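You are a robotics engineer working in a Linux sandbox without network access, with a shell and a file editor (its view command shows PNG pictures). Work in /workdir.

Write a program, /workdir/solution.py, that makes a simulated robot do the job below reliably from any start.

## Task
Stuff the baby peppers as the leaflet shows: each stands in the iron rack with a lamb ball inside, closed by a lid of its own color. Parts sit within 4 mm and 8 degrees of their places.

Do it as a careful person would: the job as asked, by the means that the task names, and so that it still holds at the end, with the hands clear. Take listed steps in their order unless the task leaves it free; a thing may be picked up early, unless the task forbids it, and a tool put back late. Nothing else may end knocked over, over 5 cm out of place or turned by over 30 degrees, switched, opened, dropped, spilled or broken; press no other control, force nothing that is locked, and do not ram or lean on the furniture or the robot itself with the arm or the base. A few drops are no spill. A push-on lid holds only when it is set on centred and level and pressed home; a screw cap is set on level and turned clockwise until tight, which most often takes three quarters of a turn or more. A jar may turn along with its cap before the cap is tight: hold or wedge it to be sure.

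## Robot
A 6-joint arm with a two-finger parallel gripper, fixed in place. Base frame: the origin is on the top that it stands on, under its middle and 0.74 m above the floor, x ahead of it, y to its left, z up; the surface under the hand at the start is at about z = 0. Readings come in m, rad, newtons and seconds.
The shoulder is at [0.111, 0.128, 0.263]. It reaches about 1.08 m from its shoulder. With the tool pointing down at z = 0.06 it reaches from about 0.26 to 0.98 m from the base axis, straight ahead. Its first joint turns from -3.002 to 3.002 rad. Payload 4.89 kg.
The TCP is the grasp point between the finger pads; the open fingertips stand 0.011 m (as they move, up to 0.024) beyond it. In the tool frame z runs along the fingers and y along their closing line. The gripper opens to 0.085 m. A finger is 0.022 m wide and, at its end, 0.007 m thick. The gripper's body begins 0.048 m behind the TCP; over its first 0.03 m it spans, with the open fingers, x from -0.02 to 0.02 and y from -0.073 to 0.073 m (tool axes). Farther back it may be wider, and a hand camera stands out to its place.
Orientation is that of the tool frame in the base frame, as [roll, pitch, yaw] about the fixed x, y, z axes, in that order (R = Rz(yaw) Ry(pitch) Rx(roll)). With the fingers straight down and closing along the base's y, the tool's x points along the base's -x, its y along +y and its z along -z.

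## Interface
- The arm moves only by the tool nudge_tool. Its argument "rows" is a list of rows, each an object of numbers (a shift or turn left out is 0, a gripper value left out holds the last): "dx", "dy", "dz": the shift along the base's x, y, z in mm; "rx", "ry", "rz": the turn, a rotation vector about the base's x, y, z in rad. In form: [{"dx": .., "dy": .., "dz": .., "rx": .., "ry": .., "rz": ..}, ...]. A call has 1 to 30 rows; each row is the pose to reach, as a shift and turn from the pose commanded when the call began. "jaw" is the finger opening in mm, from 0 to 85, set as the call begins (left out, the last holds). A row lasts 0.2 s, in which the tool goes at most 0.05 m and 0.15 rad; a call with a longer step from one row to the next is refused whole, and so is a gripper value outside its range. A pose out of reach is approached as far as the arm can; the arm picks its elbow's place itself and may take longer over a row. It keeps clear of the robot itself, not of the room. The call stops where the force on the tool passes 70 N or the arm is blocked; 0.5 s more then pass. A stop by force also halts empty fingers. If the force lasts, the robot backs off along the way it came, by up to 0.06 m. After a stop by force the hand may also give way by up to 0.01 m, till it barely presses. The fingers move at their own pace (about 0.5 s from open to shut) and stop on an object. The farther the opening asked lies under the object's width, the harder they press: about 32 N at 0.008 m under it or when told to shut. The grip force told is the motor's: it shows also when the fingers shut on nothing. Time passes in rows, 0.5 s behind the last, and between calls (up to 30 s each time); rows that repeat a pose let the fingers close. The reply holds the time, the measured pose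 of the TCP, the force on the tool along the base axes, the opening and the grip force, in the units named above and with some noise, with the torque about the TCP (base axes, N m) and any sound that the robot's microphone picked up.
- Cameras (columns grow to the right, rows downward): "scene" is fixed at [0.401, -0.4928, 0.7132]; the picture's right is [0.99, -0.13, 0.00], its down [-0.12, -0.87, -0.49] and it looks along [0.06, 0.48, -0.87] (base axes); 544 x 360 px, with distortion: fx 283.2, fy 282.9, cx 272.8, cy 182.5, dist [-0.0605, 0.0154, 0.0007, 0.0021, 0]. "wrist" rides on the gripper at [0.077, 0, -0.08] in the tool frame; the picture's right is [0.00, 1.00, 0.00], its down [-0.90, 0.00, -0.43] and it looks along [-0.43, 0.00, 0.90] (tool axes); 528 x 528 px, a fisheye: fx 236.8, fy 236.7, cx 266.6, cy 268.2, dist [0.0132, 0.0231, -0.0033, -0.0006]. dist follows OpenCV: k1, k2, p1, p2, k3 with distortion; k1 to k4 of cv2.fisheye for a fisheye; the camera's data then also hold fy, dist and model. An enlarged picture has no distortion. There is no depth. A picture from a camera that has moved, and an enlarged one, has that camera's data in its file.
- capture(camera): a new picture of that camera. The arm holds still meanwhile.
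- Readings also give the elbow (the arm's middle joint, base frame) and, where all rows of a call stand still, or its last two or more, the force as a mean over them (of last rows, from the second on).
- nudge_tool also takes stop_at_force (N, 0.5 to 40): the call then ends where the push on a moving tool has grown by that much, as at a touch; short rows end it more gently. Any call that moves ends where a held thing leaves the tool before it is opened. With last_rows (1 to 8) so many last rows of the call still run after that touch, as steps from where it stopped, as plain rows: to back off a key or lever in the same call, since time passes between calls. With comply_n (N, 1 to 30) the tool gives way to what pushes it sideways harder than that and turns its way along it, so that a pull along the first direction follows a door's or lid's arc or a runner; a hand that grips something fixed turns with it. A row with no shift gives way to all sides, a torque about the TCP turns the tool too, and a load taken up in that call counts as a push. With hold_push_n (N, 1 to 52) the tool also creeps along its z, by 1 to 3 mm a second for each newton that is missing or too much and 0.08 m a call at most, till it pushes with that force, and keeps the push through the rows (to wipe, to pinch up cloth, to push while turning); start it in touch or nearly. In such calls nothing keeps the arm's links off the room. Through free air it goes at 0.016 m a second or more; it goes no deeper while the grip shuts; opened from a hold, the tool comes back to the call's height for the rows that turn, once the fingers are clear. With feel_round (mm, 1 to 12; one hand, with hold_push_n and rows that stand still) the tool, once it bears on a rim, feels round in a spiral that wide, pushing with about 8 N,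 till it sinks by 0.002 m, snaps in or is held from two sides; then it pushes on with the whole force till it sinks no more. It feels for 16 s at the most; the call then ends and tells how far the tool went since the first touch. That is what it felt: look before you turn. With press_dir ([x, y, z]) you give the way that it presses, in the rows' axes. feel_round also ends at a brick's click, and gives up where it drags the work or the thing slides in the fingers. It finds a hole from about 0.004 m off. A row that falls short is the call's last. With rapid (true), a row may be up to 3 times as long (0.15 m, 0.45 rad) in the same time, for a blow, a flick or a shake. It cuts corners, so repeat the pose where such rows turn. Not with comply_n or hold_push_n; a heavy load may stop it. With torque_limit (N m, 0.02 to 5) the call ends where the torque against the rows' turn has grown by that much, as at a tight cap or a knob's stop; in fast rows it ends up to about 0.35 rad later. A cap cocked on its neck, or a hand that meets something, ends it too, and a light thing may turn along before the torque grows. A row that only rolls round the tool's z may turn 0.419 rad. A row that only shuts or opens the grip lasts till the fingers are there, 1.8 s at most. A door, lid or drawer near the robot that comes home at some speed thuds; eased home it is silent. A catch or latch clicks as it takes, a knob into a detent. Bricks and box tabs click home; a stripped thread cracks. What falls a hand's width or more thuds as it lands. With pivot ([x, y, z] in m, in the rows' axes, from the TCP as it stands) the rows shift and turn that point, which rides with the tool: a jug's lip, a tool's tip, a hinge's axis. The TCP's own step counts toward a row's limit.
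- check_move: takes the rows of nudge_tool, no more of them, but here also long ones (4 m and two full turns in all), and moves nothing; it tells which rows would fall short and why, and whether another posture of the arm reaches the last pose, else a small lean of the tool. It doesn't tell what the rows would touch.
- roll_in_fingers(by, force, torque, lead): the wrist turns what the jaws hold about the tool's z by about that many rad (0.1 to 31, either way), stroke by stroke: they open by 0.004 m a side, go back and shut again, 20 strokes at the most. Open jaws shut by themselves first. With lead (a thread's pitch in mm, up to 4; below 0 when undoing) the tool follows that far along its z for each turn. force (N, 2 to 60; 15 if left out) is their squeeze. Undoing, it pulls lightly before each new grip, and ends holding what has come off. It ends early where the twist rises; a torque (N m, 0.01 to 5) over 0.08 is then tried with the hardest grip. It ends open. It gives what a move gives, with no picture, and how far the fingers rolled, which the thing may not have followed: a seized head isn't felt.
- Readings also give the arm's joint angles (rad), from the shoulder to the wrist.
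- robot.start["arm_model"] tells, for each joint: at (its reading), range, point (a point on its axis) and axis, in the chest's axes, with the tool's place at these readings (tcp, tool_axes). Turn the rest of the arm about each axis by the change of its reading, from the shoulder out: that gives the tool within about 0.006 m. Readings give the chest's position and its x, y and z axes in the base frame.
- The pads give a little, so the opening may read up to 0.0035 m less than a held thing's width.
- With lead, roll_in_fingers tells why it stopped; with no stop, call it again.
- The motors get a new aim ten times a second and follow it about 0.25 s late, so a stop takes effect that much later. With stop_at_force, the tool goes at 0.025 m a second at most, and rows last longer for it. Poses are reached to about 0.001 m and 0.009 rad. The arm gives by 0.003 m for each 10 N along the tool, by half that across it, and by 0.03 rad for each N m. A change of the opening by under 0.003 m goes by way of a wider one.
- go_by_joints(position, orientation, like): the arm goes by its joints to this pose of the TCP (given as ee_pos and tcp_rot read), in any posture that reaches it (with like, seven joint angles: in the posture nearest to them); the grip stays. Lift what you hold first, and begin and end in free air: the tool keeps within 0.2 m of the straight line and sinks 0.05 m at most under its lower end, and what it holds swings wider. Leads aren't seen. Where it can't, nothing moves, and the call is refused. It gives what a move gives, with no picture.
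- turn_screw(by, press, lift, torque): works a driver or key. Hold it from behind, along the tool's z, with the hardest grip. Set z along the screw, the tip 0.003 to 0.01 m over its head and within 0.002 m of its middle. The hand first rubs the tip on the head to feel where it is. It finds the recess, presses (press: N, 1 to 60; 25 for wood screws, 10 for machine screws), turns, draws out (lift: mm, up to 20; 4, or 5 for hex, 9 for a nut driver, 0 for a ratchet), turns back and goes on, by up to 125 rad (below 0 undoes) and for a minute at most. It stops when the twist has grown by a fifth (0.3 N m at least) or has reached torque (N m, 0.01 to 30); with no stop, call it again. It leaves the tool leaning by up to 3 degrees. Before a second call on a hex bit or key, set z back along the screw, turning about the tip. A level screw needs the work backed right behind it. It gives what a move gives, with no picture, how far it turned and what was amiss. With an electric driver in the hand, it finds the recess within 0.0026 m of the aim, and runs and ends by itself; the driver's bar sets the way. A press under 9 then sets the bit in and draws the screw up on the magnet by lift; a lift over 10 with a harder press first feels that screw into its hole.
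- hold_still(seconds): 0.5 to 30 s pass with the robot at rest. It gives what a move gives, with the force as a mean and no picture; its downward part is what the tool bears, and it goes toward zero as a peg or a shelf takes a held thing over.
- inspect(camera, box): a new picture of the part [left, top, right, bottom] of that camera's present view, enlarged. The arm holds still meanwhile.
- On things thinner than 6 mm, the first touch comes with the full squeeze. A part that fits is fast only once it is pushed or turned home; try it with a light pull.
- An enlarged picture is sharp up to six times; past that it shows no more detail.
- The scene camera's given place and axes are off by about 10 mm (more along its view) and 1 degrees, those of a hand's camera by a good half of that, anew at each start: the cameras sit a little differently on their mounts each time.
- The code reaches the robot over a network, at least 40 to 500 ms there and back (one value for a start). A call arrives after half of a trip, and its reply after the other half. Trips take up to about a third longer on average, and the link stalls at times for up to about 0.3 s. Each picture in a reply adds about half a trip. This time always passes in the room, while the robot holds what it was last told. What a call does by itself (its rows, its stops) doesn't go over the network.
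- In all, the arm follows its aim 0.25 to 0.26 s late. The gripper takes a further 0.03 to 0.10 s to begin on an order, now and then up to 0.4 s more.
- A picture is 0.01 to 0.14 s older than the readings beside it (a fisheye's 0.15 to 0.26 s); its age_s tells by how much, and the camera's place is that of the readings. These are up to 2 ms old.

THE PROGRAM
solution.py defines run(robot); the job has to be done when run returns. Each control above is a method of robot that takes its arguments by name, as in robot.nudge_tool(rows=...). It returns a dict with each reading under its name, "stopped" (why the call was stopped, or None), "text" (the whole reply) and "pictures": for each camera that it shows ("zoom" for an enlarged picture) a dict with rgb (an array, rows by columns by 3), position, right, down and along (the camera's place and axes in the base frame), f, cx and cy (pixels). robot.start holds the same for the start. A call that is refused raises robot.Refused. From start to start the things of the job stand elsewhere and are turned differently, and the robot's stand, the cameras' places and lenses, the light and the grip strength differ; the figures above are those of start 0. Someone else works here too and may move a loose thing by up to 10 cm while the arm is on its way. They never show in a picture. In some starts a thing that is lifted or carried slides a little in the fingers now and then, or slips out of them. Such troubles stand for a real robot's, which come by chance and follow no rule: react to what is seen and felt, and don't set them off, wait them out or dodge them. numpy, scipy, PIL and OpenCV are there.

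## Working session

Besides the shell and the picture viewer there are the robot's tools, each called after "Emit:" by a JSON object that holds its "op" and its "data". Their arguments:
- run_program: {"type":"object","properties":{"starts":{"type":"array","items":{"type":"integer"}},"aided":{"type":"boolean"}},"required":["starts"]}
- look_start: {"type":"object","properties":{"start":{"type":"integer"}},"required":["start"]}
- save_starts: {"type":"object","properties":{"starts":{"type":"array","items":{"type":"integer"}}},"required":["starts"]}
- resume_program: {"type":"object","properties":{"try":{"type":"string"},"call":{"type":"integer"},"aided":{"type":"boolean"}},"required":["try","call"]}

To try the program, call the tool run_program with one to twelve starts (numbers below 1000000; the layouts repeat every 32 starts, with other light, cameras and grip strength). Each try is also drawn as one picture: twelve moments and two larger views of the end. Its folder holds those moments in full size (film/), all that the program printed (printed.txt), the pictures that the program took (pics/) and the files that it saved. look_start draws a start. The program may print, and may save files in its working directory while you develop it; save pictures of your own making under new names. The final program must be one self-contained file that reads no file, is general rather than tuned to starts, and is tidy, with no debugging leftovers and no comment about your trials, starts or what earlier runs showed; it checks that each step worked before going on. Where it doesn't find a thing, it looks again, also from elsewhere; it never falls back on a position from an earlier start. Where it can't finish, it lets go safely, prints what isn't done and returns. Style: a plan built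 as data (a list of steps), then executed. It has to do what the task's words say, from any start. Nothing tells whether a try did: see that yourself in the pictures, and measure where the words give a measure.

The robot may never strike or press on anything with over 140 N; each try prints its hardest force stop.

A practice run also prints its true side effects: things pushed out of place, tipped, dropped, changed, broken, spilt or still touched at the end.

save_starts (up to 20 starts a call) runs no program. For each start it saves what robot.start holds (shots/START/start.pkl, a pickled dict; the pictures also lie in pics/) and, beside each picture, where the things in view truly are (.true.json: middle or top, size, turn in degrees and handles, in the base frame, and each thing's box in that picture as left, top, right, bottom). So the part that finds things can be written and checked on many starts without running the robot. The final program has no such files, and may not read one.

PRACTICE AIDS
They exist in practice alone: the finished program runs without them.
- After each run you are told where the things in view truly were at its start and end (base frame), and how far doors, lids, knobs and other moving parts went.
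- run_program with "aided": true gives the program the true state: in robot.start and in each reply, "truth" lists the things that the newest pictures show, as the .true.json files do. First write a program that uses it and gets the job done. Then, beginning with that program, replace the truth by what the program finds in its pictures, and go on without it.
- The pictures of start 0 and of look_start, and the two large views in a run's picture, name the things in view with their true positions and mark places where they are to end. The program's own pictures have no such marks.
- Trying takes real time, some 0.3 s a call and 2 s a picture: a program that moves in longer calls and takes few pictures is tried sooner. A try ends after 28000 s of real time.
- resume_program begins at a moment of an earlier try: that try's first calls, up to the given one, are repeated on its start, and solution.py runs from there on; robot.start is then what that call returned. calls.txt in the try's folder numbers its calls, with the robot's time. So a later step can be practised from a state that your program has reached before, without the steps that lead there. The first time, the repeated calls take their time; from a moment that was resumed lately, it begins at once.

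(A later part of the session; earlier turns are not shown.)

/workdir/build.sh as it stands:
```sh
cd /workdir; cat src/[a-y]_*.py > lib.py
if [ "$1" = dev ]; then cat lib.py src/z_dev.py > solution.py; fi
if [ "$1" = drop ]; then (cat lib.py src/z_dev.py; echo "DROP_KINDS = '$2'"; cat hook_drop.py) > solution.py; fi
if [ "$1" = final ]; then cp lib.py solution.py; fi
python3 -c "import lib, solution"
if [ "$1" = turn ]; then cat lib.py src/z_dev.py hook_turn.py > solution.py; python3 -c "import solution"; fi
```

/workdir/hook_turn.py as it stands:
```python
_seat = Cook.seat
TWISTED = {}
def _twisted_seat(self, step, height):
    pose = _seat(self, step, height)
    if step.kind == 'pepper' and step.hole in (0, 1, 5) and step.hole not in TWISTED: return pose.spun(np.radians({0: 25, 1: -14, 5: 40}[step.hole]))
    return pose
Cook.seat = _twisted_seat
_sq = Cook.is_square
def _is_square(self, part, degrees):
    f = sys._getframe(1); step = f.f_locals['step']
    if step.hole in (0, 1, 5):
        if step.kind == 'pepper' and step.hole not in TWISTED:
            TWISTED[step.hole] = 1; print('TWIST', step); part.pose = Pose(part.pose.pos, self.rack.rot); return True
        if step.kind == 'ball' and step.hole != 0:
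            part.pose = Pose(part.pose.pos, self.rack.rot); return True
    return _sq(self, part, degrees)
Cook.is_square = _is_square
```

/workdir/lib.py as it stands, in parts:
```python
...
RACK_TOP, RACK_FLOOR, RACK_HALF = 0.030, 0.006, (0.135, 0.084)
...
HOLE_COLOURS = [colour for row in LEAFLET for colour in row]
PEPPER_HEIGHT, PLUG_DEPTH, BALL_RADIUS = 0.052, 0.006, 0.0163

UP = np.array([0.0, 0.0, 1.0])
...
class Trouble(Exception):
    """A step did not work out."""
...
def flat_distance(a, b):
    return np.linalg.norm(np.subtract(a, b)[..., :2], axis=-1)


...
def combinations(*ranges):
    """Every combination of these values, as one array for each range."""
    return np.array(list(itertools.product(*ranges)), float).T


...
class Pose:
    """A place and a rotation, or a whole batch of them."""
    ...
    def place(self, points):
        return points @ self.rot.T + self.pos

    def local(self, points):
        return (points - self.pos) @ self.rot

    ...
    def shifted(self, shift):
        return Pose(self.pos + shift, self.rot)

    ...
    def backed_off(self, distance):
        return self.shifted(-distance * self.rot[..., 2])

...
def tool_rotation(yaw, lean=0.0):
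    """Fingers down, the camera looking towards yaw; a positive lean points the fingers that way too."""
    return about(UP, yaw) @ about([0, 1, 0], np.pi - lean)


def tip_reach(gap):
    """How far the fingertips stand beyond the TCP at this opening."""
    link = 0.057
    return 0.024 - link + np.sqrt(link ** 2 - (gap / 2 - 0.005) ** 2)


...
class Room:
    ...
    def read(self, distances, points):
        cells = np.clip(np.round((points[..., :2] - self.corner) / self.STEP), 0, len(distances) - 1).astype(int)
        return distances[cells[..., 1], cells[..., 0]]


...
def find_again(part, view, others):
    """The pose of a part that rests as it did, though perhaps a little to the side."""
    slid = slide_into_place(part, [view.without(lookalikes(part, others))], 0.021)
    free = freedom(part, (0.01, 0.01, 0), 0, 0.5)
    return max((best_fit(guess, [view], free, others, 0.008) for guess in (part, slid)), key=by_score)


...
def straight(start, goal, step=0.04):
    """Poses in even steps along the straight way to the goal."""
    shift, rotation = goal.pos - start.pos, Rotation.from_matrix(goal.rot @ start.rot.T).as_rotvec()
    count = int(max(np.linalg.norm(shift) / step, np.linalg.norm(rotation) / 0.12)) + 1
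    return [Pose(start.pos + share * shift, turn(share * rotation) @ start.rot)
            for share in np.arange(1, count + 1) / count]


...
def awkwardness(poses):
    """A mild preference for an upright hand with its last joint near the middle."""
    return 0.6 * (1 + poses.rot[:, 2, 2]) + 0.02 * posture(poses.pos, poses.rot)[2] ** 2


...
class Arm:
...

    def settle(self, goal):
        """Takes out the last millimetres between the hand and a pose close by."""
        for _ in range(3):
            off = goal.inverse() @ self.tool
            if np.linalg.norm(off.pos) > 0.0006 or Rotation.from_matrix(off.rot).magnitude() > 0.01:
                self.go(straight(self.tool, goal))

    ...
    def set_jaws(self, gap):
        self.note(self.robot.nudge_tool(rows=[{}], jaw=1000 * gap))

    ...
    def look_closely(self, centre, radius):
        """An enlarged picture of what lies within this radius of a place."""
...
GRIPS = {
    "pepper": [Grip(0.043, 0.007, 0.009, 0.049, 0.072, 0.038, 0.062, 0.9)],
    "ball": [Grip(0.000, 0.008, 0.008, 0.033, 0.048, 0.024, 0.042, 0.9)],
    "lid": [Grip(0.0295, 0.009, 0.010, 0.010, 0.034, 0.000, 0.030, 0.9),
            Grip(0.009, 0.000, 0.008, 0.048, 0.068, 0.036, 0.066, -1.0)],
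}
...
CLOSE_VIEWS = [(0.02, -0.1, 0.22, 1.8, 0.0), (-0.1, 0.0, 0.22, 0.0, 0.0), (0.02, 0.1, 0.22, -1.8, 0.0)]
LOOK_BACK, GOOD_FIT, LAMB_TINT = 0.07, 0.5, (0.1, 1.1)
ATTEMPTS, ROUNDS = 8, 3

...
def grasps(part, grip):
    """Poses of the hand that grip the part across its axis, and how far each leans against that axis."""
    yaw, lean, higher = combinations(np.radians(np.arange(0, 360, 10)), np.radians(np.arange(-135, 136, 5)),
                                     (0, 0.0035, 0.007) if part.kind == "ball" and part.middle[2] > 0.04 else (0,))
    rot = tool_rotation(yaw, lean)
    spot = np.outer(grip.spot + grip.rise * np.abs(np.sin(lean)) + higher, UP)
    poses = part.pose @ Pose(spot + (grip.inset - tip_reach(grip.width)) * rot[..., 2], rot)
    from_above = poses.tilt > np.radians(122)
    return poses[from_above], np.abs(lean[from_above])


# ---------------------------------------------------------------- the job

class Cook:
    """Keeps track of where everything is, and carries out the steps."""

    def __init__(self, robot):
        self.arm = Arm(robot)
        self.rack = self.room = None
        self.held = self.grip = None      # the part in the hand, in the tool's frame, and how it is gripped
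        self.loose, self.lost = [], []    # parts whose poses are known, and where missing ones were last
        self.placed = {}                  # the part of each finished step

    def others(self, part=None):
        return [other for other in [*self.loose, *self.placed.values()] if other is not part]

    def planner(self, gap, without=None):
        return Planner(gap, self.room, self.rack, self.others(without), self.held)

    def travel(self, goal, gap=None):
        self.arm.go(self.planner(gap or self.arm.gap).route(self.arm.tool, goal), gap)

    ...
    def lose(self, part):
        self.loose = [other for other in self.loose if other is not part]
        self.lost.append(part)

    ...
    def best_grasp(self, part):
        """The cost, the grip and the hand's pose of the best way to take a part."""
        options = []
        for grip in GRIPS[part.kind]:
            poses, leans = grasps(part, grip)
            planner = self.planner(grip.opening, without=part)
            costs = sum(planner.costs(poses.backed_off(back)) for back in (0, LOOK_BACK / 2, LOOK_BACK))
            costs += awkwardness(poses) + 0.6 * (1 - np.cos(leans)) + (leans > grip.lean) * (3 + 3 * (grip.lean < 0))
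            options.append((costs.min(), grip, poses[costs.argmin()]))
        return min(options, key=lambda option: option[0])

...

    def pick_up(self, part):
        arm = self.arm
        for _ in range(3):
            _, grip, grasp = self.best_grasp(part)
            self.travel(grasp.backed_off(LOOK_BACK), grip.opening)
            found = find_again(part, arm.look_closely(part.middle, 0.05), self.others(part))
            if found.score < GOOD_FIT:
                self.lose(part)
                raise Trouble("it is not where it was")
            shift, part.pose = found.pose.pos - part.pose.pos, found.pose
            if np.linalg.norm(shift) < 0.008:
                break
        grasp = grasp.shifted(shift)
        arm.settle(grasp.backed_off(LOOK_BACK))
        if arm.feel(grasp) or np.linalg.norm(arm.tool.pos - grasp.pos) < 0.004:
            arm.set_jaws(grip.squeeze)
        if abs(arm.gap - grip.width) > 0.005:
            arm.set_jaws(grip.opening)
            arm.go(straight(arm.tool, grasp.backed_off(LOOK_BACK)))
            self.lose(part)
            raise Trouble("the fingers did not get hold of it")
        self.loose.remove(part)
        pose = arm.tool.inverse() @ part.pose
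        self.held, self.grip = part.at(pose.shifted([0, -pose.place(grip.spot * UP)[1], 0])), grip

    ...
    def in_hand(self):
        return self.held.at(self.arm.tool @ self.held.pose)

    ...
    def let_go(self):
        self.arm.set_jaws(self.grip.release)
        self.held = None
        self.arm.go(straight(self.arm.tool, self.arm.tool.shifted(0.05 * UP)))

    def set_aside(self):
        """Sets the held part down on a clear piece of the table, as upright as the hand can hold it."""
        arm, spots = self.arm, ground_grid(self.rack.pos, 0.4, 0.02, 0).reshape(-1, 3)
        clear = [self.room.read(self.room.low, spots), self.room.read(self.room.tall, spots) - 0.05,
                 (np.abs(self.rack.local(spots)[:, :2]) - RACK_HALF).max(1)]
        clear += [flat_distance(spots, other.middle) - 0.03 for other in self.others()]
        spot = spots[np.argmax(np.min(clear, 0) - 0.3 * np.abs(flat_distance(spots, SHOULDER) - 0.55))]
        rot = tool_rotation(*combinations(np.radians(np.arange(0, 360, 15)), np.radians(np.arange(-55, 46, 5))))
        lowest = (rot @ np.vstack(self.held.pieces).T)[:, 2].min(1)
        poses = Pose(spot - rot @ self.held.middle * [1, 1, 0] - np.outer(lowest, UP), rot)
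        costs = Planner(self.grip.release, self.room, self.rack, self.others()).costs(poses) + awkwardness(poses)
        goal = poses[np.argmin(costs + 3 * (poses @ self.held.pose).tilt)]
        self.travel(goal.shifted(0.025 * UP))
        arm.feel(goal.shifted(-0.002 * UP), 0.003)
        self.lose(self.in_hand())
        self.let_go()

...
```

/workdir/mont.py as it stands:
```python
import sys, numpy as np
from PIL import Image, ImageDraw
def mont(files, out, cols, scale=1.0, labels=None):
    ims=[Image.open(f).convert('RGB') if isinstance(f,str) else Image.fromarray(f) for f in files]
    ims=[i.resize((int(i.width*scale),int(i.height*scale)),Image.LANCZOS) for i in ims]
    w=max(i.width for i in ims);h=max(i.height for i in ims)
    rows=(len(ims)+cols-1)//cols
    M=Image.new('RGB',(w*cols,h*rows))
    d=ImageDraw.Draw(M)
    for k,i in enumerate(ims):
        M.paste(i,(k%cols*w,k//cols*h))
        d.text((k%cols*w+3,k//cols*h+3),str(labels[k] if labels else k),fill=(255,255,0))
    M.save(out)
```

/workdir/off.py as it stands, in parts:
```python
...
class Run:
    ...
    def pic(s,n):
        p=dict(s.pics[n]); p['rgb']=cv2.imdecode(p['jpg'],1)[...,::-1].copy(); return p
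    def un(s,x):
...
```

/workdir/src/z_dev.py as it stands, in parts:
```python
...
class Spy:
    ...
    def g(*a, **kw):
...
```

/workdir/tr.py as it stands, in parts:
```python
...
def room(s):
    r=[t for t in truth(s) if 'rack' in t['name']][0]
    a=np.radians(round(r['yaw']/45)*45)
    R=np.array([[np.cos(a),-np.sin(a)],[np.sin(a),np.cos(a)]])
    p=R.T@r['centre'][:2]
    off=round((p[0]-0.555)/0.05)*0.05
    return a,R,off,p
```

```bash
cd /workdir && grep -v '^$' runs/017_start24/printed.txt | cut -c1-170 | awk '/lid at hole/{f=1} f' | grep -vE "find_strays|put_down/fit|misses_place" | head -70
```

```text
-- red lid at hole 4
   grasp cost 0.04 tilt 15 width 0.01
   [217] pick_up/find_again red lid 0.94 at [0.533 0.791 0.01 ] moved [ 0.7 -2.   0. ] tilt 0 
DROP red lid at hole 4 row 10/16 at [0.287 0.575 0.082]
red lid at hole 4: dropped by hook
   [225] look_at_seat/best_fit red lid 0.00 at [0.264 0.546 0.062] moved [-0.2 -1.3 -0.4] tilt 1 
   [237] search/find_pose red lid 0.78 at [0.344 0.636 0.054] moved [-0.8 -5.8 -5.4] tilt 56 
TRUE [([0.332, 0.963, 0.02], 0)]
   grasp cost 0.12 tilt 25 width 0.01
   [239] pick_up/find_again red lid 0.91 at [0.332 0.962 0.01 ] moved [3.4 0.5 0. ] tilt 0 | err [-0.1 -1.  -0. ] yaw -2 true tilt 0
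   [254] look_at_seat/best_fit red lid 0.75 at [0.265 0.547 0.062] moved [ 0.3 -0.3  0.1] tilt 0 | err [-0.5  0.   0.1] yaw 1 true tilt 0
-- green lid at hole 1
   grasp cost 0.00 tilt 0 width 0.01
   [256] pick_up/find_again green lid 0.95 at [0.473 0.729 0.01 ] moved [ 0.3 -1.7  0. ] tilt 0 | err [-0.2 -0.2  0. ] yaw -0 true tilt 0
DROP green lid at hole 1 row 9/15 at [0.237 0.622 0.099]
green lid at hole 1: dropped by hook
   [264] look_at_seat/best_fit green lid 0.00 at [0.211 0.603 0.06 ] moved [ 1.  -0.  -1.7] tilt 1 
   [276] search/find_pose green lid 0.79 at [0.311 0.664 0.048] moved [-5.3  2.6 -9.2] tilt 37 | err [ 0.6 -0.2  0.6] yaw -12 true tilt 37
TRUE [([0.316, 0.663, 0.055], 37)]
   grasp cost 0.04 tilt 15 width 0.01
   [278] pick_up/find_again green lid 0.94 at [0.4   0.906 0.01 ] moved [ 2.9 -1.9  0. ] tilt 0 | err [ 0.4 -0.4 -0. ] yaw 0 true tilt 0
   [290] look_at_seat/best_fit green lid 0.77 at [0.21  0.601 0.062] moved [ 0.3 -0.8  0.2] tilt 1 | err [ 0.1 -1.1  0.2] yaw -1 true tilt 0
-- yellow lid at hole 5
   grasp cost 0.00 tilt 0 width 0.01
   [292] pick_up/find_again yellow lid 0.93 at [0.349 0.85  0.01 ] moved [ 2.8 -0.7  0. ] tilt 0 | err [ 0.3 -0.2  0. ] yaw 1 true tilt 0
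   ?? call 299 {'heard': 'thud'}
DROP yellow lid at hole 5 row 3/13 at [0.346 0.775 0.1  ]
yellow lid at hole 5: dropped by hook
   [312] search/find_pose yellow lid 0.89 at [0.35  0.849 0.011] moved [ 2.5  4.1 -9.3] tilt 0 | err [ 0.6 -0.7  0.7] yaw -0 true tilt 0
TRUE [([0.349, 0.85, 0.02], 0)]
   grasp cost 0.00 tilt 0 width 0.01
   [314] pick_up/find_again yellow lid 0.90 at [0.349 0.849 0.011] moved [-0.2 -0.4  0. ] tilt 0 | err [ 0.4 -1.2  0.7] yaw 0 true tilt 0
   [324] look_at_seat/best_fit yellow lid 0.55 at [0.32  0.609 0.063] moved [-0.4  5.   1.4] tilt 1 | err [ 2.9  3.8 -2.6] yaw -2 true tilt 12
yellow lid at hole 5: it does not sit right
   grasp cost 0.14 tilt 26 width 0.01
   [326] pick_up/find_again yellow lid 0.58 at [0.324 0.614 0.063] moved [3.6 5.3 0. ] tilt 1 | err [ 6.5  9.1 -2.6] yaw 25 true tilt 12
yellow lid at hole 5: it has turned in the fingers
   [349] search/find_pose yellow lid 0.85 at [0.381 0.449 0.011] moved [ 2.1  0.7 -5.4] tilt 0 | err [-0.3 -0.2  0.6] yaw 1 true tilt 0
TRUE [([0.381, 0.449, 0.02], 0)]
   grasp cost 0.04 tilt 10 width 0.01
   [351] pick_up/find_again yellow lid 0.89 at [0.381 0.449 0.011] moved [-0.1  0.1  0. ] tilt 0 | err [-0.4 -0.1  0.6] yaw 2 true tilt 0
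   [364] look_at_seat/best_fit yellow lid 0.66 at [0.32  0.605 0.062] moved [ 0.5  0.5 -0.2] tilt 1 | err [-0.1 -0.3 -0.2] yaw -24 true tilt 0
yellow lid at hole 5: it does not sit right
   grasp cost 0.07 tilt 10 width 0.01
   [366] pick_up/find_again yellow lid 0.83 at [0.32  0.605 0.062] moved [-0.2  0.3  0. ] tilt 1 | err [-0.3  0.  -0.2] yaw 1 true tilt 0
   [382] look_at_seat/best_fit yellow lid 0.80 at [0.32  0.604 0.061] moved [ 0.3 -0.3 -0.8] tilt 0 | err [-0.  -0.2 -0.8] yaw -1 true tilt 0
-- yellow lid at hole 2
   grasp cost 0.04 tilt 10 width 0.01
   [384] pick_up/find_again yellow lid 0.91 at [0.576 0.637 0.01 ] moved [ 1.7 -3.5  0. ] tilt 0 | err [ 0.2  0.  -0. ] yaw -0 true tilt 0
DROP yellow lid at hole 2 row 15/18 at [0.265 0.661 0.08 ]
yellow lid at hole 2: dropped by hook
   [393] look_at_seat/best_fit yellow lid 0.37 at [0.272 0.655 0.062] moved [ 6.  -4.4 -0. ] tilt 1 | err [-25.  -5.  -3.] yaw 29 true tilt 18
   [405] search/find_pose yellow lid 0.72 at [0.3   0.66  0.066] moved [ 3.5  2.5 -4.3] tilt 17 | err [-0.1 -0.6  0.8] yaw -1 true tilt 18
TRUE [([0.297, 0.66, 0.075], 18)]
   grasp cost 0.03 tilt 7 width 0.01
   [407] pick_up/find_again yellow lid 0.79 at [0.3   0.66  0.066] moved [0.5 0.1 0. ] tilt 17 | err [ 0.4 -0.4  0.8] yaw -4 true tilt 18
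yellow lid at hole 2: its place is not where it was
   [431] look_at_seat/best_fit yellow lid 0.81 at [0.265 0.66  0.061] moved [ 0.9 -0.2 -0.7] tilt 0 | err [ 0.6  0.3 -0.7] yaw 0 true tilt 0
-- green lid at hole 6
   grasp cost 4.69 tilt 26 width 0.01
   [433] pick_up/find_again green lid 0.33 at [0.323 0.665 0.048] moved [12.2  0.8  0. ] tilt 37 | err [ 6.7 -1.4  5.6] yaw 32 true tilt 0
green lid at hole 6: it is not where it was
   [445] search/find_pose green lid 0.85 at [0.322 0.664 0.04 ] moved [ 1.3 -0.5 -2.9] tilt 0 | err [-0.2 -0.7  0.1] yaw 0 true tilt 0
TRUE [([0.322, 0.665, 0.05], 0)]
   grasp cost 3.88 tilt 10 width 0.01
   [448] pick_up/find_again green lid 0.90 at [0.322 0.664 0.04 ] moved [-0.1 -0.1  0. ] tilt 0 | err [-0.4 -0.8  0.1] yaw 0 true tilt 0
DROP green lid at hole 6 row 2/7 at [0.376 0.658 0.118]
green lid at hole 6: dropped by hook
   [455] look_at_seat/best_fit green lid 0.00 at [0.38  0.66  0.062] moved [5.4 1.2 0.3] tilt 0 
   [467] search/find_pose green lid 0.81 at [0.32  0.663 0.04 ] moved [ 2.7  1.2 -2.8] tilt 0 | err [-0.3 -0.6  0.2] yaw 1 true tilt 0
```

```bash
cd /workdir && grep -v '^$' runs/017_start1/printed.txt | cut -c1-170 | awk '/\[569\]/{f=1} f' | head -14; python3 - <<'E'
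from off import *
r=Run('runs/017_start1')
ks=[k for k in r.pics if 491<k<=499][-4:]+[k for k in r.pics if 575<k<600 and 'dist' not in r.pics[k]][:4]
mont([r.pic(k)['rgb'] for k in ks],'v/a.png',4,0.6,labels=ks)
E
```

```text
   [569] search/find_pose green lid 0.88 at [0.401 0.729 0.02 ] moved [ 7.2 17.7 -3.6] tilt 126 | err [ 0.6  0.  -1.3] yaw 0 true tilt 125
TRUE [([0.399, 0.721, 0.015], 125)]
   grasp cost 9.93 tilt 21 width 0.048
   [571] pick_up/find_again green lid 0.85 at [0.401 0.729 0.02 ] moved [-0.4 -0.   0. ] tilt 126 | err [ 0.1  0.  -1.3] yaw -1 true tilt 125
   !! call 575 t 1136.8 stopped in row 7: the held thing left the tool; the commande [0.4135, 0.697, 0.146] 0.0359
green lid at hole 6: the move was stopped: stopped in row 7: the held thing left the tool; the commanded pose is now the measured one
   [581] search/find_strays 5 green lid 0.40 [0.25 0.64 0.07], green lid 0.34 [0.31 0.6  0.07], green lid 0.34 [0.31 0.72 0.07], green lid 0.30 [0.25 0.51 0.06]
   [587] search/find_pose green lid 0.87 at [0.402 0.74  0.02 ] moved [ 1.   1.  -1.1] tilt 127 | err [ 0.4 -0.4 -1.3] yaw 14 true tilt 125
TRUE [([0.394, 0.737, 0.015], 125)]
   grasp cost 6.92 tilt 13 width 0.048
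   [589] pick_up/find_again green lid 0.79 at [0.402 0.741 0.02 ] moved [0.2 0.5 0. ] tilt 127 | err [ 0.6  0.2 -1.3] yaw 18 true tilt 125
   [601] search/find_strays 3 green lid 0.95 [0.4  0.46 0.01], green lid 0.62 [0.33 0.6  0.06], green lid 0.49 [0.25 0.54 0.07]
   [607] search/find_pose green lid 0.88 at [0.404 0.462 0.009] moved [ 1.9 -0.2 -3.1] tilt 0 | err [ 0.2  0.8 -1.1] yaw 1 true tilt 0
TRUE [([0.404, 0.461, 0.02], 0)]
```

View /workdir/v/a.png

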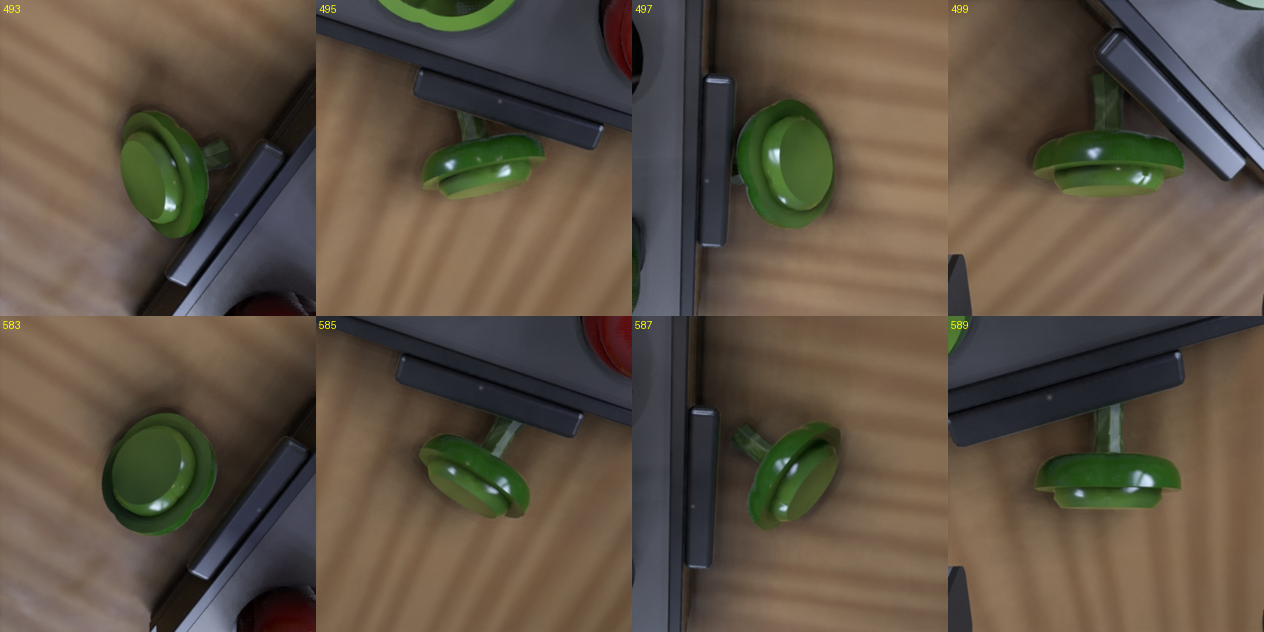

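```bash
cd /workdir && python3 - <<'E'
p='src/g_job.py'; s=open(p).read()
def rep(a,b):
    global s
    assert s.count(a)==1,(s.count(a),a)
    s=s.replace(a,b)
rep('''LOOK_BACK, GOOD_FIT, LAMB_TINT = 0.07, 0.5, (0.1, 1.1)
ATTEMPTS, ROUNDS = 8, 3''','''LOOK_BACK, SWEEP = 0.07, 0.06
GOOD_FIT, LAMB_TINT = 0.5, (0.1, 1.1)
ATTEMPTS, ROUNDS = 10, 3''')
rep('''    return poses[from_above], np.abs(lean[from_above])
''','''    return poses[from_above], np.abs(lean[from_above])


def resemblance(poses, other):
    """From 0 to 1: how nearly these poses of the hand put the fingers where another pose does."""
    turned = 2 - np.abs(poses.rot[..., 1] @ other.rot[:, 1]) - poses.rot[..., 2] @ other.rot[:, 2]
    return np.exp(-turned / 0.1 - np.sum((poses.pos - other.pos) ** 2, -1) / 0.015 ** 2)
''')
rep('''        self.placed = {}                  # the part of each finished step
''','''        self.placed = {}                  # the part of each finished step
        self.failed = []                  # poses of the hand that got hold of nothing
''')
rep('''    def travel(self, goal, gap=None):''','''    def clearance(self, spots, without=None):
        """How far these spots of the table lie from everything on it."""
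        distances = [self.room.read(self.room.low, spots), self.room.read(self.room.tall, spots) - 0.05,
                     (np.abs(self.rack.local(spots)[:, :2]) - RACK_HALF).max(1)]
        return np.min(distances + [flat_distance(spots, other.middle) - 0.03 for other in self.others(without)], 0)

    def travel(self, goal, gap=None):''')
rep('''        clear = [self.room.read(self.room.low, spots), self.room.read(self.room.tall, spots) - 0.05,
                 (np.abs(self.rack.local(spots)[:, :2]) - RACK_HALF).max(1)]
        clear += [flat_distance(spots, other.middle) - 0.03 for other in self.others()]
        spot = spots[np.argmax(np.min(clear, 0) - 0.3''','''        spot = spots[np.argmax(self.clearance(spots) - 0.3''')
rep('''            options.append((costs.min(), grip,''','''            costs += sum(2 * resemblance(poses, failed) for failed in self.failed)
            options.append((costs.min(), grip,''')
rep(s[s.index("    def pick_up(self, part):"):s.index("        self.loose.remove(part)\n")],'''    def look_again(self, part):
        """Measures the pose of a loose part from where the hand is; gives how far it is from where it was."""
        found = find_again(part, self.arm.look_closely(part.middle, 0.05), self.others(part))
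        if found.score < GOOD_FIT:
            self.lose(part)
            raise Trouble("it is not where it was")
        shift, part.pose = found.pose.pos - part.pose.pos, found.pose
        return shift

    def sweep_clear(self, part):
        """Straddles a part that lies too near to something to be gripped, and sweeps it into the open."""
        arm, gap = self.arm, GRIPS[part.kind][-1].opening
        yaw, lean, side = combinations(np.radians(np.arange(0, 360, 15)), (-0.4, 0, 0.4), (-1, 1))
        rot = tool_rotation(yaw, lean)
        poses = Pose(part.middle * [1, 1, 0] + (RACK_TOP + 0.006) * UP - tip_reach(gap) * rot[..., 2], rot)
        sweeps, costs = SWEEP * side[:, None] * rot[..., 1], awkwardness(poses)
        for share in np.linspace(0, 1, 4):
            costs += self.planner(gap, without=part).costs(poses.shifted(share * sweeps))
            costs -= 100 * np.minimum(self.clearance(part.middle + share * sweeps, without=part), 0.05)
        start, sweep = poses[costs.argmin()], sweeps[costs.argmin()]
        self.travel(start.shifted(0.03 * UP), gap)
        arm.feel(start.shifted(-0.02 * UP), 0.003)
        arm.rise(0.003)
        arm.feel(arm.tool.shifted(sweep))
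        arm.rise(0.05)
        part.pose = part.pose.shifted(sweep)

    def pick_up(self, part):
        arm = self.arm
        for _ in range(3):
            _, grip, grasp = self.best_grasp(part)
            self.travel(grasp.backed_off(LOOK_BACK), grip.opening)
            shift = self.look_again(part)
            if np.linalg.norm(shift) < 0.008:
                break
        grasp = grasp.shifted(shift)
        arm.settle(grasp.backed_off(LOOK_BACK))
        if arm.feel(grasp) or np.linalg.norm(arm.tool.pos - grasp.pos) < 0.004:
            arm.set_jaws(grip.squeeze)
        if abs(arm.gap - grip.width) > 0.005:
            arm.set_jaws(grip.opening)
            arm.go(straight(arm.tool, grasp.backed_off(LOOK_BACK)))
            self.failed.append(grasp)
            if np.linalg.norm(self.look_again(part)) < 0.008 and part.bottom < 0.012:
                self.sweep_clear(part)
            self.lose(part)
            raise Trouble("the fingers did not get hold of it")
''')
rep('''        self.arm.go(straight(self.arm.tool, self.arm.tool.shifted(0.05 * UP)))
''','''        self.arm.rise(0.05)
''')
open(p,'w').write(s)
p='src/f_motion.py'; s=open(p).read()
rep('''    def settle(self, goal):''','''    def rise(self, distance):
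        self.go(straight(self.tool, self.tool.shifted(distance * UP)))

    def settle(self, goal):''')
open(p,'w').write(s)
p='src/a_head.py'; s=open(p).read()
rep("PEPPER_HEIGHT, PLUG_DEPTH, BALL_RADIUS = 0.052, 0.006, 0.0163","PEPPER_HEIGHT, PLUG_DEPTH = 0.052, 0.006")
open(p,'w').write(s)
E
cat > hook_wedge.py <<'E'
import random
_pd = Cook.put_down
DROPPED = []
def _put_down(self, step):
    if DROPPED.count(step) < 1 and step.kind in DROP_KINDS:
        DROPPED.append(step)
        rnd = random.Random(int(self.arm.tool.pos[0] * 1e5))
        arm = self.arm
        for _ in range(200):
            out = rnd.uniform(0.005, 0.04)
            if rnd.random() < 0.5: p = [rnd.choice((-1, 1)) * (RACK_HALF[0] + out), rnd.uniform(-0.1, 0.1), 0]
            else: p = [rnd.uniform(-0.15, 0.15), rnd.choice((-1, 1)) * (RACK_HALF[1] + out), 0]
            spot = self.rack.place(np.array(p)) + 0.11 * UP
            rot = tool_rotation(rnd.uniform(-3.1, 3.1), rnd.choice((-1, 1)) * rnd.uniform(0.4, 0.85))
            goal = Pose(spot - rot @ self.held.middle, rot)
            if self.planner(0.06).costs(Pose(goal.pos[None], goal.rot[None]))[0] < 0.05 and self.clearance(spot[None])[0] > -0.005: break
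        else: return _pd(self, step)
        self.travel(goal)
        arm.set_jaws(self.grip.width + 0.012)
        arm.set_jaws(self.grip.width - 0.01 if step.kind != 'lid' else 0)
        print(f'DROP {step} at', np.round(self.in_hand().middle, 3))
        raise Trouble('dropped by hook')
    return _pd(self, step)
Cook.put_down = _put_down
_se = Cook.search
def _search(self, lost):
    try: _se(self, lost)
    finally:
        T = [t for t in G['spy'].truth or [] if lost.colour in t['name'] and ('lid' in t['name']) == (lost.kind == 'lid')]
        print('TRUE', [(np.round(t['centre'], 3).tolist(), t.get('tilt')) for t in sorted(T, key=lambda t: np.linalg.norm(t['centre'] - lost.middle))[:1]])
Cook.search = _search
_sw = Cook.sweep_clear
def _sweep(self, part):
    a = part.middle; _sw(self, part); print('SWEEP', G['spy'].n, part, np.round(a, 3), 'tilt', round(np.degrees(part.pose.tilt)), '->', np.round(part.middle, 3), 'tool', np.round(self.arm.tool.pos, 3))
Cook.sweep_clear = _sweep
E
cat >> build.sh <<'E'
if [ "$1" = wedge ]; then (cat lib.py src/z_dev.py; echo "DROP_KINDS = '$2'"; cat hook_wedge.py) > solution.py; python3 -c "import solution"; fi
E
sh build.sh dev;  awk 'length>120{print FILENAME": "FNR}' lib.py; python3 - <<'E'
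# dry check of the new planning code with a stub arm
from off import *
r=Run('runs/017_start1')
e=[e for e in r.log if e['f']=='find_strays'][0]; room=r.un(e['args'])[4]
rack=r.un([e for e in r.log if e['f']=='calibrate'][0]['result'])[1]
e=[e for e in r.log if e['f']=='find_again' and e['call']==499][0]; part=r.un(e['result']); others=r.un(e['args'])[2]
c=Cook.__new__(Cook); c.rack,c.room,c.held,c.loose,c.placed,c.failed=rack,room,None,others+[part],{},[]
class A:
    gap=0.07; tool=Pose(np.array([.4,.6,.2]),tool_rotation(1.0))
    def go(s,p,g=None): s.tool=p[-1]; print('go',1000*s.tool.pos)
    def feel(s,g,st=0): s.tool=g; print('feel',1000*g.pos)
    def rise(s,d): s.tool=s.tool.shifted(d*UP)
c.arm=A()
print(1000*rack.local(part.middle)); g=c.best_grasp(part); print(g[0]); c.failed.append(g[2]); print(c.best_grasp(part)[0])
c.sweep_clear(part); print(1000*rack.local(part.middle), c.best_grasp(part)[0])
E
```

```text
[155.8  -2.2  19.6]
10.463143988900274
10.600139328127565
go [400.9 729.   82.1]
feel [400.9 729.   32.1]
feel [443.3 771.4  35.1]
[215.8  -3.9  19.6] 6.767592784398769
```

```bash
cd /workdir && sh build.sh wedge "pepper lid"
```

```text
(no output)
```

Emit:
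{"op": "run_program", "data": {"starts": [0,4,9,13,18,23], "aided": true}}

```text
start 0: the program ran to its end; ended at 2164 s after 987 calls; force stops 0; side effects: none; picture: runs/020_start0/film.png
truly, at the start (base frame, m): iron pepper rack middle [0.562, -0.223, 0.016], turned -45.0 degrees; red baby pepper middle [0.403, -0.106, 0.026], turned -45.0 degrees; lamb ball middle [0.643, -0.095, 0.02], turned 130.0 degrees; red pepper lid middle [0.844, -0.351, 0.02], turned 142.0 degrees; yellow baby pepper middle [0.503, 0.124, 0.026], turned 30.0 degrees; lamb ball middle [0.684, -0.144, 0.02], turned -180.0 degrees; yellow pepper lid middle [0.497, -0.46, 0.02], turned -163.0 degrees; green baby pepper middle [0.201, -0.117, 0.026], turned -67.0 degrees; lamb ball middle [0.726, -0.193, 0.02], turned -130.0 degrees; green pepper lid middle [0.774, -0.39, 0.02], turned -46.0 degrees; green baby pepper middle [0.503, -0.027, 0.026], turned -139.0 degrees; lamb ball middle [0.561, 0.065, 0.016], turned -43.0 degrees; green pepper lid middle [0.725, -0.336, 0.02], turned -46.0 degrees; yellow baby pepper middle [0.299, -0.158, 0.026], turned -31.0 degrees; lamb ball middle [0.724, -0.11, 0.02], turned -30.0 degrees; yellow pepper lid middle [0.786, -0.259, 0.02], turned -22.0 degrees
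truly, at the end (base frame, m): iron pepper rack middle [0.562, -0.223, 0.016], turned -45.0 degrees; red baby pepper middle [0.645, -0.25, 0.032], turned -44.0 degrees; red pepper lid middle [0.646, -0.249, 0.072], turned -46.0 degrees; yellow baby pepper middle [0.589, -0.195, 0.032], turned -45.0 degrees; yellow pepper lid middle [0.535, -0.252, 0.072], turned 45.0 degrees; green baby pepper middle [0.59, -0.307, 0.032], turned -137.0 degrees; green pepper lid middle [0.59, -0.306, 0.072], turned 135.0 degrees; green baby pepper middle [0.535, -0.141, 0.032], turned -44.0 degrees; green pepper lid middle [0.535, -0.14, 0.072], turned 46.0 degrees; yellow baby pepper middle [0.535, -0.252, 0.032], turned -48.0 degrees; yellow pepper lid middle [0.588, -0.195, 0.072], turned 45.0 degrees; red baby pepper middle [0.48, -0.195, 0.032], turned 135.0 degrees; red pepper lid middle [0.479, -0.194, 0.072], turned -45.0 degrees; meatball dish middle [0.704, -0.127, 0.005], turned -50.0 degrees; leaflet middle [0.788, 0.057, 0.133], turned -43.0 degrees

start 4: the program ran to its end; ended at 2005 s after 988 calls; force stops 0; side effects: none; picture: runs/020_start4/film.png
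truly, at the start (base frame, m): iron pepper rack middle [0.315, 0.598, 0.016], turned 45.0 degrees; red baby pepper middle [0.117, 0.538, 0.026], turned 134.0 degrees; lamb ball middle [0.138, 0.677, 0.02], turned -141.0 degrees; red pepper lid middle [0.402, 0.918, 0.02], turned 139.0 degrees; yellow baby pepper middle [0.021, 0.52, 0.026], turned -100.0 degrees; lamb ball middle [0.188, 0.717, 0.02], turned -91.0 degrees; yellow pepper lid middle [0.565, 0.539, 0.02], turned -7.0 degrees; green baby pepper middle [0.383, 0.36, 0.026], turned -129.0 degrees; lamb ball middle [0.237, 0.758, 0.02], turned -41.0 degrees; green pepper lid middle [0.486, 0.7, 0.02], turned 5.0 degrees; green baby pepper middle [0.034, 0.648, 0.026], turned 88.0 degrees; lamb ball middle [0.105, 0.717, 0.02], turned 9.0 degrees; green pepper lid middle [0.428, 0.811, 0.02], turned 34.0 degrees; yellow baby pepper middle [0.149, 0.429, 0.026], turned 155.0 degrees; lamb ball middle [0.155, 0.758, 0.02], turned 59.0 degrees; yellow pepper lid middle [0.352, 0.836, 0.02], turned -37.0 degrees
truly, at the end (base frame, m): iron pepper rack middle [0.315, 0.598, 0.016], turned 45.0 degrees; red baby pepper middle [0.342, 0.681, 0.032], turned 45.0 degrees; red pepper lid middle [0.343, 0.68, 0.072], turned 129.0 degrees; yellow baby pepper middle [0.342, 0.57, 0.032], turned -46.0 degrees; yellow pepper lid middle [0.343, 0.57, 0.072], turned 42.0 degrees; green baby pepper middle [0.232, 0.572, 0.032], turned 136.0 degrees; green pepper lid middle [0.232, 0.572, 0.072], turned 135.0 degrees; green baby pepper middle [0.398, 0.625, 0.032], turned -46.0 degrees; green pepper lid middle [0.398, 0.625, 0.072], turned 41.0 degrees; yellow baby pepper middle [0.288, 0.626, 0.032], turned -136.0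 degrees; yellow pepper lid middle [0.288, 0.626, 0.072], turned -46.0 degrees; red baby pepper middle [0.286, 0.516, 0.032], turned 44.0 degrees; red pepper lid middle [0.287, 0.515, 0.072], turned 134.0 degrees; meatball dish middle [0.173, 0.737, 0.005], turned 40.0 degrees; leaflet middle [0.068, 0.906, 0.133], turned 48.0 degrees; air knob middle [0.032, 0.329, 0.01], turned 45.0 degrees

start 9: the program ran to its end; ended at 1349 s after 664 calls; force stops 0; side effects: none; picture: runs/020_start9/film.png
truly, at the start (base frame, m): iron pepper rack middle [0.555, 0.24, 0.016], turned 0.0 degrees; red baby pepper middle [0.362, 0.224, 0.026], turned -33.0 degrees; lamb ball middle [0.465, 0.372, 0.02], turned -175.0 degrees; red pepper lid middle [0.732, 0.489, 0.02], turned -148.0 degrees; yellow baby pepper middle [0.264, 0.412, 0.026], turned -53.0 degrees; lamb ball middle [0.529, 0.378, 0.02], turned -125.0 degrees; yellow pepper lid middle [0.673, 0.066, 0.02], turned 11.0 degrees; green baby pepper middle [0.296, -0.015, 0.026], turned 61.0 degrees; lamb ball middle [0.593, 0.383, 0.02], turned -75.0 degrees; green pepper lid middle [0.741, 0.172, 0.02], turned 132.0 degrees; green baby pepper middle [0.362, 0.341, 0.026], turned -61.0 degrees; lamb ball middle [0.375, 0.43, 0.016], turned -28.0 degrees; green pepper lid middle [0.744, 0.287, 0.02], turned -125.0 degrees; yellow baby pepper middle [0.348, 0.125, 0.026], turned -50.0 degrees; lamb ball middle [0.494, 0.44, 0.02], turned 151.0 degrees; yellow pepper lid middle [0.708, 0.374, 0.02], turned -124.0 degrees
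truly, at the end (base frame, m): iron pepper rack middle [0.555, 0.24, 0.016], turned 0.0 degrees; red baby pepper middle [0.476, 0.2, 0.032], turned -180.0 degrees; red pepper lid middle [0.631, 0.279, 0.072], turned -90.0 degrees; yellow baby pepper middle [0.554, 0.279, 0.032], turned -90.0 degrees; yellow pepper lid middle [0.553, 0.201, 0.072], turned 90.0 degrees; green baby pepper middle [0.476, 0.277, 0.032], turned -176.0 degrees; green pepper lid middle [0.475, 0.277, 0.072], turned -180.0 degrees; green baby pepper middle [0.633, 0.201, 0.032], turned 180.0 degrees; green pepper lid middle [0.632, 0.201, 0.072], turned 90.0 degrees; yellow baby pepper middle [0.553, 0.2, 0.032], turned -89.0 degrees; yellow pepper lid middle [0.553, 0.279, 0.072], turned 0.0 degrees; red baby pepper middle [0.632, 0.279, 0.032], turned 0.0 degrees; red pepper lid middle [0.476, 0.199, 0.072], turned 1.0 degrees; meatball dish middle [0.527, 0.404, 0.005], turned 5.0 degrees; leaflet middle [0.444, 0.6, 0.133], turned 1.0 degrees

start 13: the program ran to its end; ended at 1456 s after 657 calls; force stops 0; side effects: none; picture: runs/020_start13/film.png
truly, at the start (base frame, m): iron pepper rack middle [0.329, 0.668, 0.016], turned 45.0 degrees; red baby pepper middle [0.172, 0.568, 0.026], turned -147.0 degrees; lamb ball middle [0.171, 0.711, 0.02], turned -135.0 degrees; red pepper lid middle [0.444, 0.95, 0.02], turned -146.0 degrees; yellow baby pepper middle [-0.015, 0.61, 0.026], turned -63.0 degrees; lamb ball middle [0.216, 0.756, 0.02], turned -85.0 degrees; yellow pepper lid middle [0.613, 0.645, 0.02], turned -49.0 degrees; green baby pepper middle [0.292, 0.413, 0.026], turned 135.0 degrees; lamb ball middle [0.3, 0.834, 0.016], turned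 -39.0 degrees; green pepper lid middle [0.5, 0.876, 0.02], turned 147.0 degrees; green baby pepper middle [0.086, 0.647, 0.026], turned -116.0 degrees; lamb ball middle [0.134, 0.748, 0.02], turned 15.0 degrees; green pepper lid middle [0.511, 0.769, 0.02], turned -111.0 degrees; yellow baby pepper middle [0.365, 0.512, 0.026], turned -141.0 degrees; lamb ball middle [0.212, 0.84, 0.02], turned -38.0 degrees; yellow pepper lid middle [0.352, 0.878, 0.02], turned 54.0 degrees
truly, at the end (base frame, m): iron pepper rack middle [0.329, 0.668, 0.016], turned 45.0 degrees; red baby pepper middle [0.356, 0.751, 0.032], turned 135.0 degrees; red pepper lid middle [0.355, 0.751, 0.072], turned -45.0 degrees; yellow baby pepper middle [0.3, 0.696, 0.032], turned -48.0 degrees; yellow pepper lid middle [0.355, 0.641, 0.072], turned -135.0 degrees; green baby pepper middle [0.246, 0.641, 0.032], turned -134.0 degrees; green pepper lid middle [0.411, 0.697, 0.072], turned -134.0 degrees; green baby pepper middle [0.411, 0.696, 0.032], turned 134.0 degrees; green pepper lid middle [0.246, 0.64, 0.072], turned 46.0 degrees; yellow baby pepper middle [0.356, 0.641, 0.032], turned 135.0 degrees; yellow pepper lid middle [0.3, 0.697, 0.072], turned -45.0 degrees; red baby pepper middle [0.303, 0.586, 0.032], turned -46.0 degrees; red pepper lid middle [0.302, 0.586, 0.072], turned -45.0 degrees; meatball dish middle [0.197, 0.775, 0.005], turned 45.0 degrees; leaflet middle [0.075, 0.911, 0.133], turned 44.0 degrees

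start 18: the program ran to its end; ended at 1655 s after 772 calls; force stops 0; side effects: none; picture: runs/020_start18/film.png
truly, at the start (base frame, m): iron pepper rack middle [0.655, 0.24, 0.016], turned 0.0 degrees; red baby pepper middle [0.459, 0.311, 0.026], turned -180.0 degrees; lamb ball middle [0.591, 0.384, 0.02], turned -180.0 degrees; red pepper lid middle [0.879, 0.421, 0.02], turned -112.0 degrees; yellow baby pepper middle [0.37, 0.467, 0.026], turned 132.0 degrees; lamb ball middle [0.655, 0.384, 0.02], turned -130.0 degrees; yellow pepper lid middle [0.796, 0.095, 0.02], turned 172.0 degrees; green baby pepper middle [0.326, 0.087, 0.026], turned 124.0 degrees; lamb ball middle [0.719, 0.384, 0.02], turned -80.0 degrees; green pepper lid middle [0.935, 0.267, 0.02], turned -88.0 degrees; green baby pepper middle [0.357, 0.374, 0.026], turned -180.0 degrees; lamb ball middle [0.572, 0.448, 0.02], turned 126.0 degrees; green pepper lid middle [0.84, 0.303, 0.02], turned -8.0 degrees; yellow baby pepper middle [0.432, 0.209, 0.026], turned -60.0 degrees; lamb ball middle [0.655, 0.436, 0.02], turned 20.0 degrees; yellow pepper lid middle [0.797, 0.378, 0.02], turned 93.0 degrees
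truly, at the end (base frame, m): iron pepper rack middle [0.655, 0.24, 0.016], turned 0.0 degrees; red baby pepper middle [0.733, 0.28, 0.032], turned 180.0 degrees; red pepper lid middle [0.732, 0.281, 0.072], turned 1.0 degrees; yellow baby pepper middle [0.655, 0.2, 0.032], turned -180.0 degrees; yellow pepper lid middle [0.656, 0.28, 0.072], turned -179.0 degrees; green baby pepper middle [0.732, 0.201, 0.032], turned 0.0 degrees; green pepper lid middle [0.574, 0.278, 0.072], turned -90.0 degrees; green baby pepper middle [0.574, 0.279, 0.032], turned -89.0 degrees; green pepper lid middle [0.731, 0.201, 0.072], turned 90.0 degrees; yellow baby pepper middle [0.655, 0.28, 0.032], turned -91.0 degrees; yellow pepper lid middle [0.655, 0.2, 0.072], turned 90.0 degrees; red baby pepper middle [0.578, 0.201, 0.032], turned 0.0 degrees; red pepper lid middle [0.577, 0.201, 0.072], turned 1.0 degrees; meatball dish middle [0.658, 0.409, 0.005], turned 0.0 degrees; leaflet middle [0.668, 0.605, 0.133], turned 1.0 degrees

start 23: the program ran to its end; ended at 1251 s after 631 calls; force stops 0; side effects: none; picture: runs/020_start23/film.png
truly, at the start (base frame, m): iron pepper rack middle [0.24, -0.655, 0.016], turned -90.0 degrees; red baby pepper middle [0.253, -0.466, 0.026], turned -115.0 degrees; lamb ball middle [0.384, -0.591, 0.02], turned 90.0 degrees; red pepper lid middle [0.404, -0.922, 0.02], turned -42.0 degrees; yellow baby pepper middle [0.442, -0.388, 0.026], turned 124.0 degrees; lamb ball middle [0.37, -0.661, 0.02], turned 77.0 degrees; yellow pepper lid middle [0.032, -0.752, 0.02], turned -51.0 degrees; green baby pepper middle [0.173, -0.378, 0.026], turned 51.0 degrees; lamb ball middle [0.384, -0.719, 0.02], turned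 -170.0 degrees; green pepper lid middle [0.181, -0.839, 0.02], turned 175.0 degrees; green baby pepper middle [0.336, -0.468, 0.026], turned -19.0 degrees; lamb ball middle [0.443, -0.467, 0.016], turned 67.0 degrees; green pepper lid middle [0.262, -0.877, 0.02], turned -82.0 degrees; yellow baby pepper middle [-0.038, -0.591, 0.026], turned 158.0 degrees; lamb ball middle [0.436, -0.655, 0.02], turned -70.0 degrees; yellow pepper lid middle [0.383, -0.81, 0.02], turned 172.0 degrees
truly, at the end (base frame, m): iron pepper rack middle [0.24, -0.655, 0.016], turned -90.0 degrees; red baby pepper middle [0.278, -0.734, 0.032], turned -91.0 degrees; red pepper lid middle [0.277, -0.733, 0.072], turned 90.0 degrees; yellow baby pepper middle [0.278, -0.655, 0.032], turned -180.0 degrees; yellow pepper lid middle [0.277, -0.654, 0.072], turned -1.0 degrees; green baby pepper middle [0.201, -0.732, 0.032], turned 91.0 degrees; green pepper lid middle [0.278, -0.574, 0.072], turned 179.0 degrees; green baby pepper middle [0.279, -0.576, 0.032], turned 179.0 degrees; green pepper lid middle [0.199, -0.732, 0.072], turned 179.0 degrees; yellow baby pepper middle [0.199, -0.656, 0.032], turned 0.0 degrees; yellow pepper lid middle [0.199, -0.656, 0.072], turned -90.0 degrees; red baby pepper middle [0.2, -0.578, 0.032], turned 90.0 degrees; red pepper lid middle [0.198, -0.578, 0.072], turned -1.0 degrees; meatball dish middle [0.412, -0.654, 0.005], turned -90.0 degrees; leaflet middle [0.593, -0.644, 0.133], turned -89.0 degrees
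```

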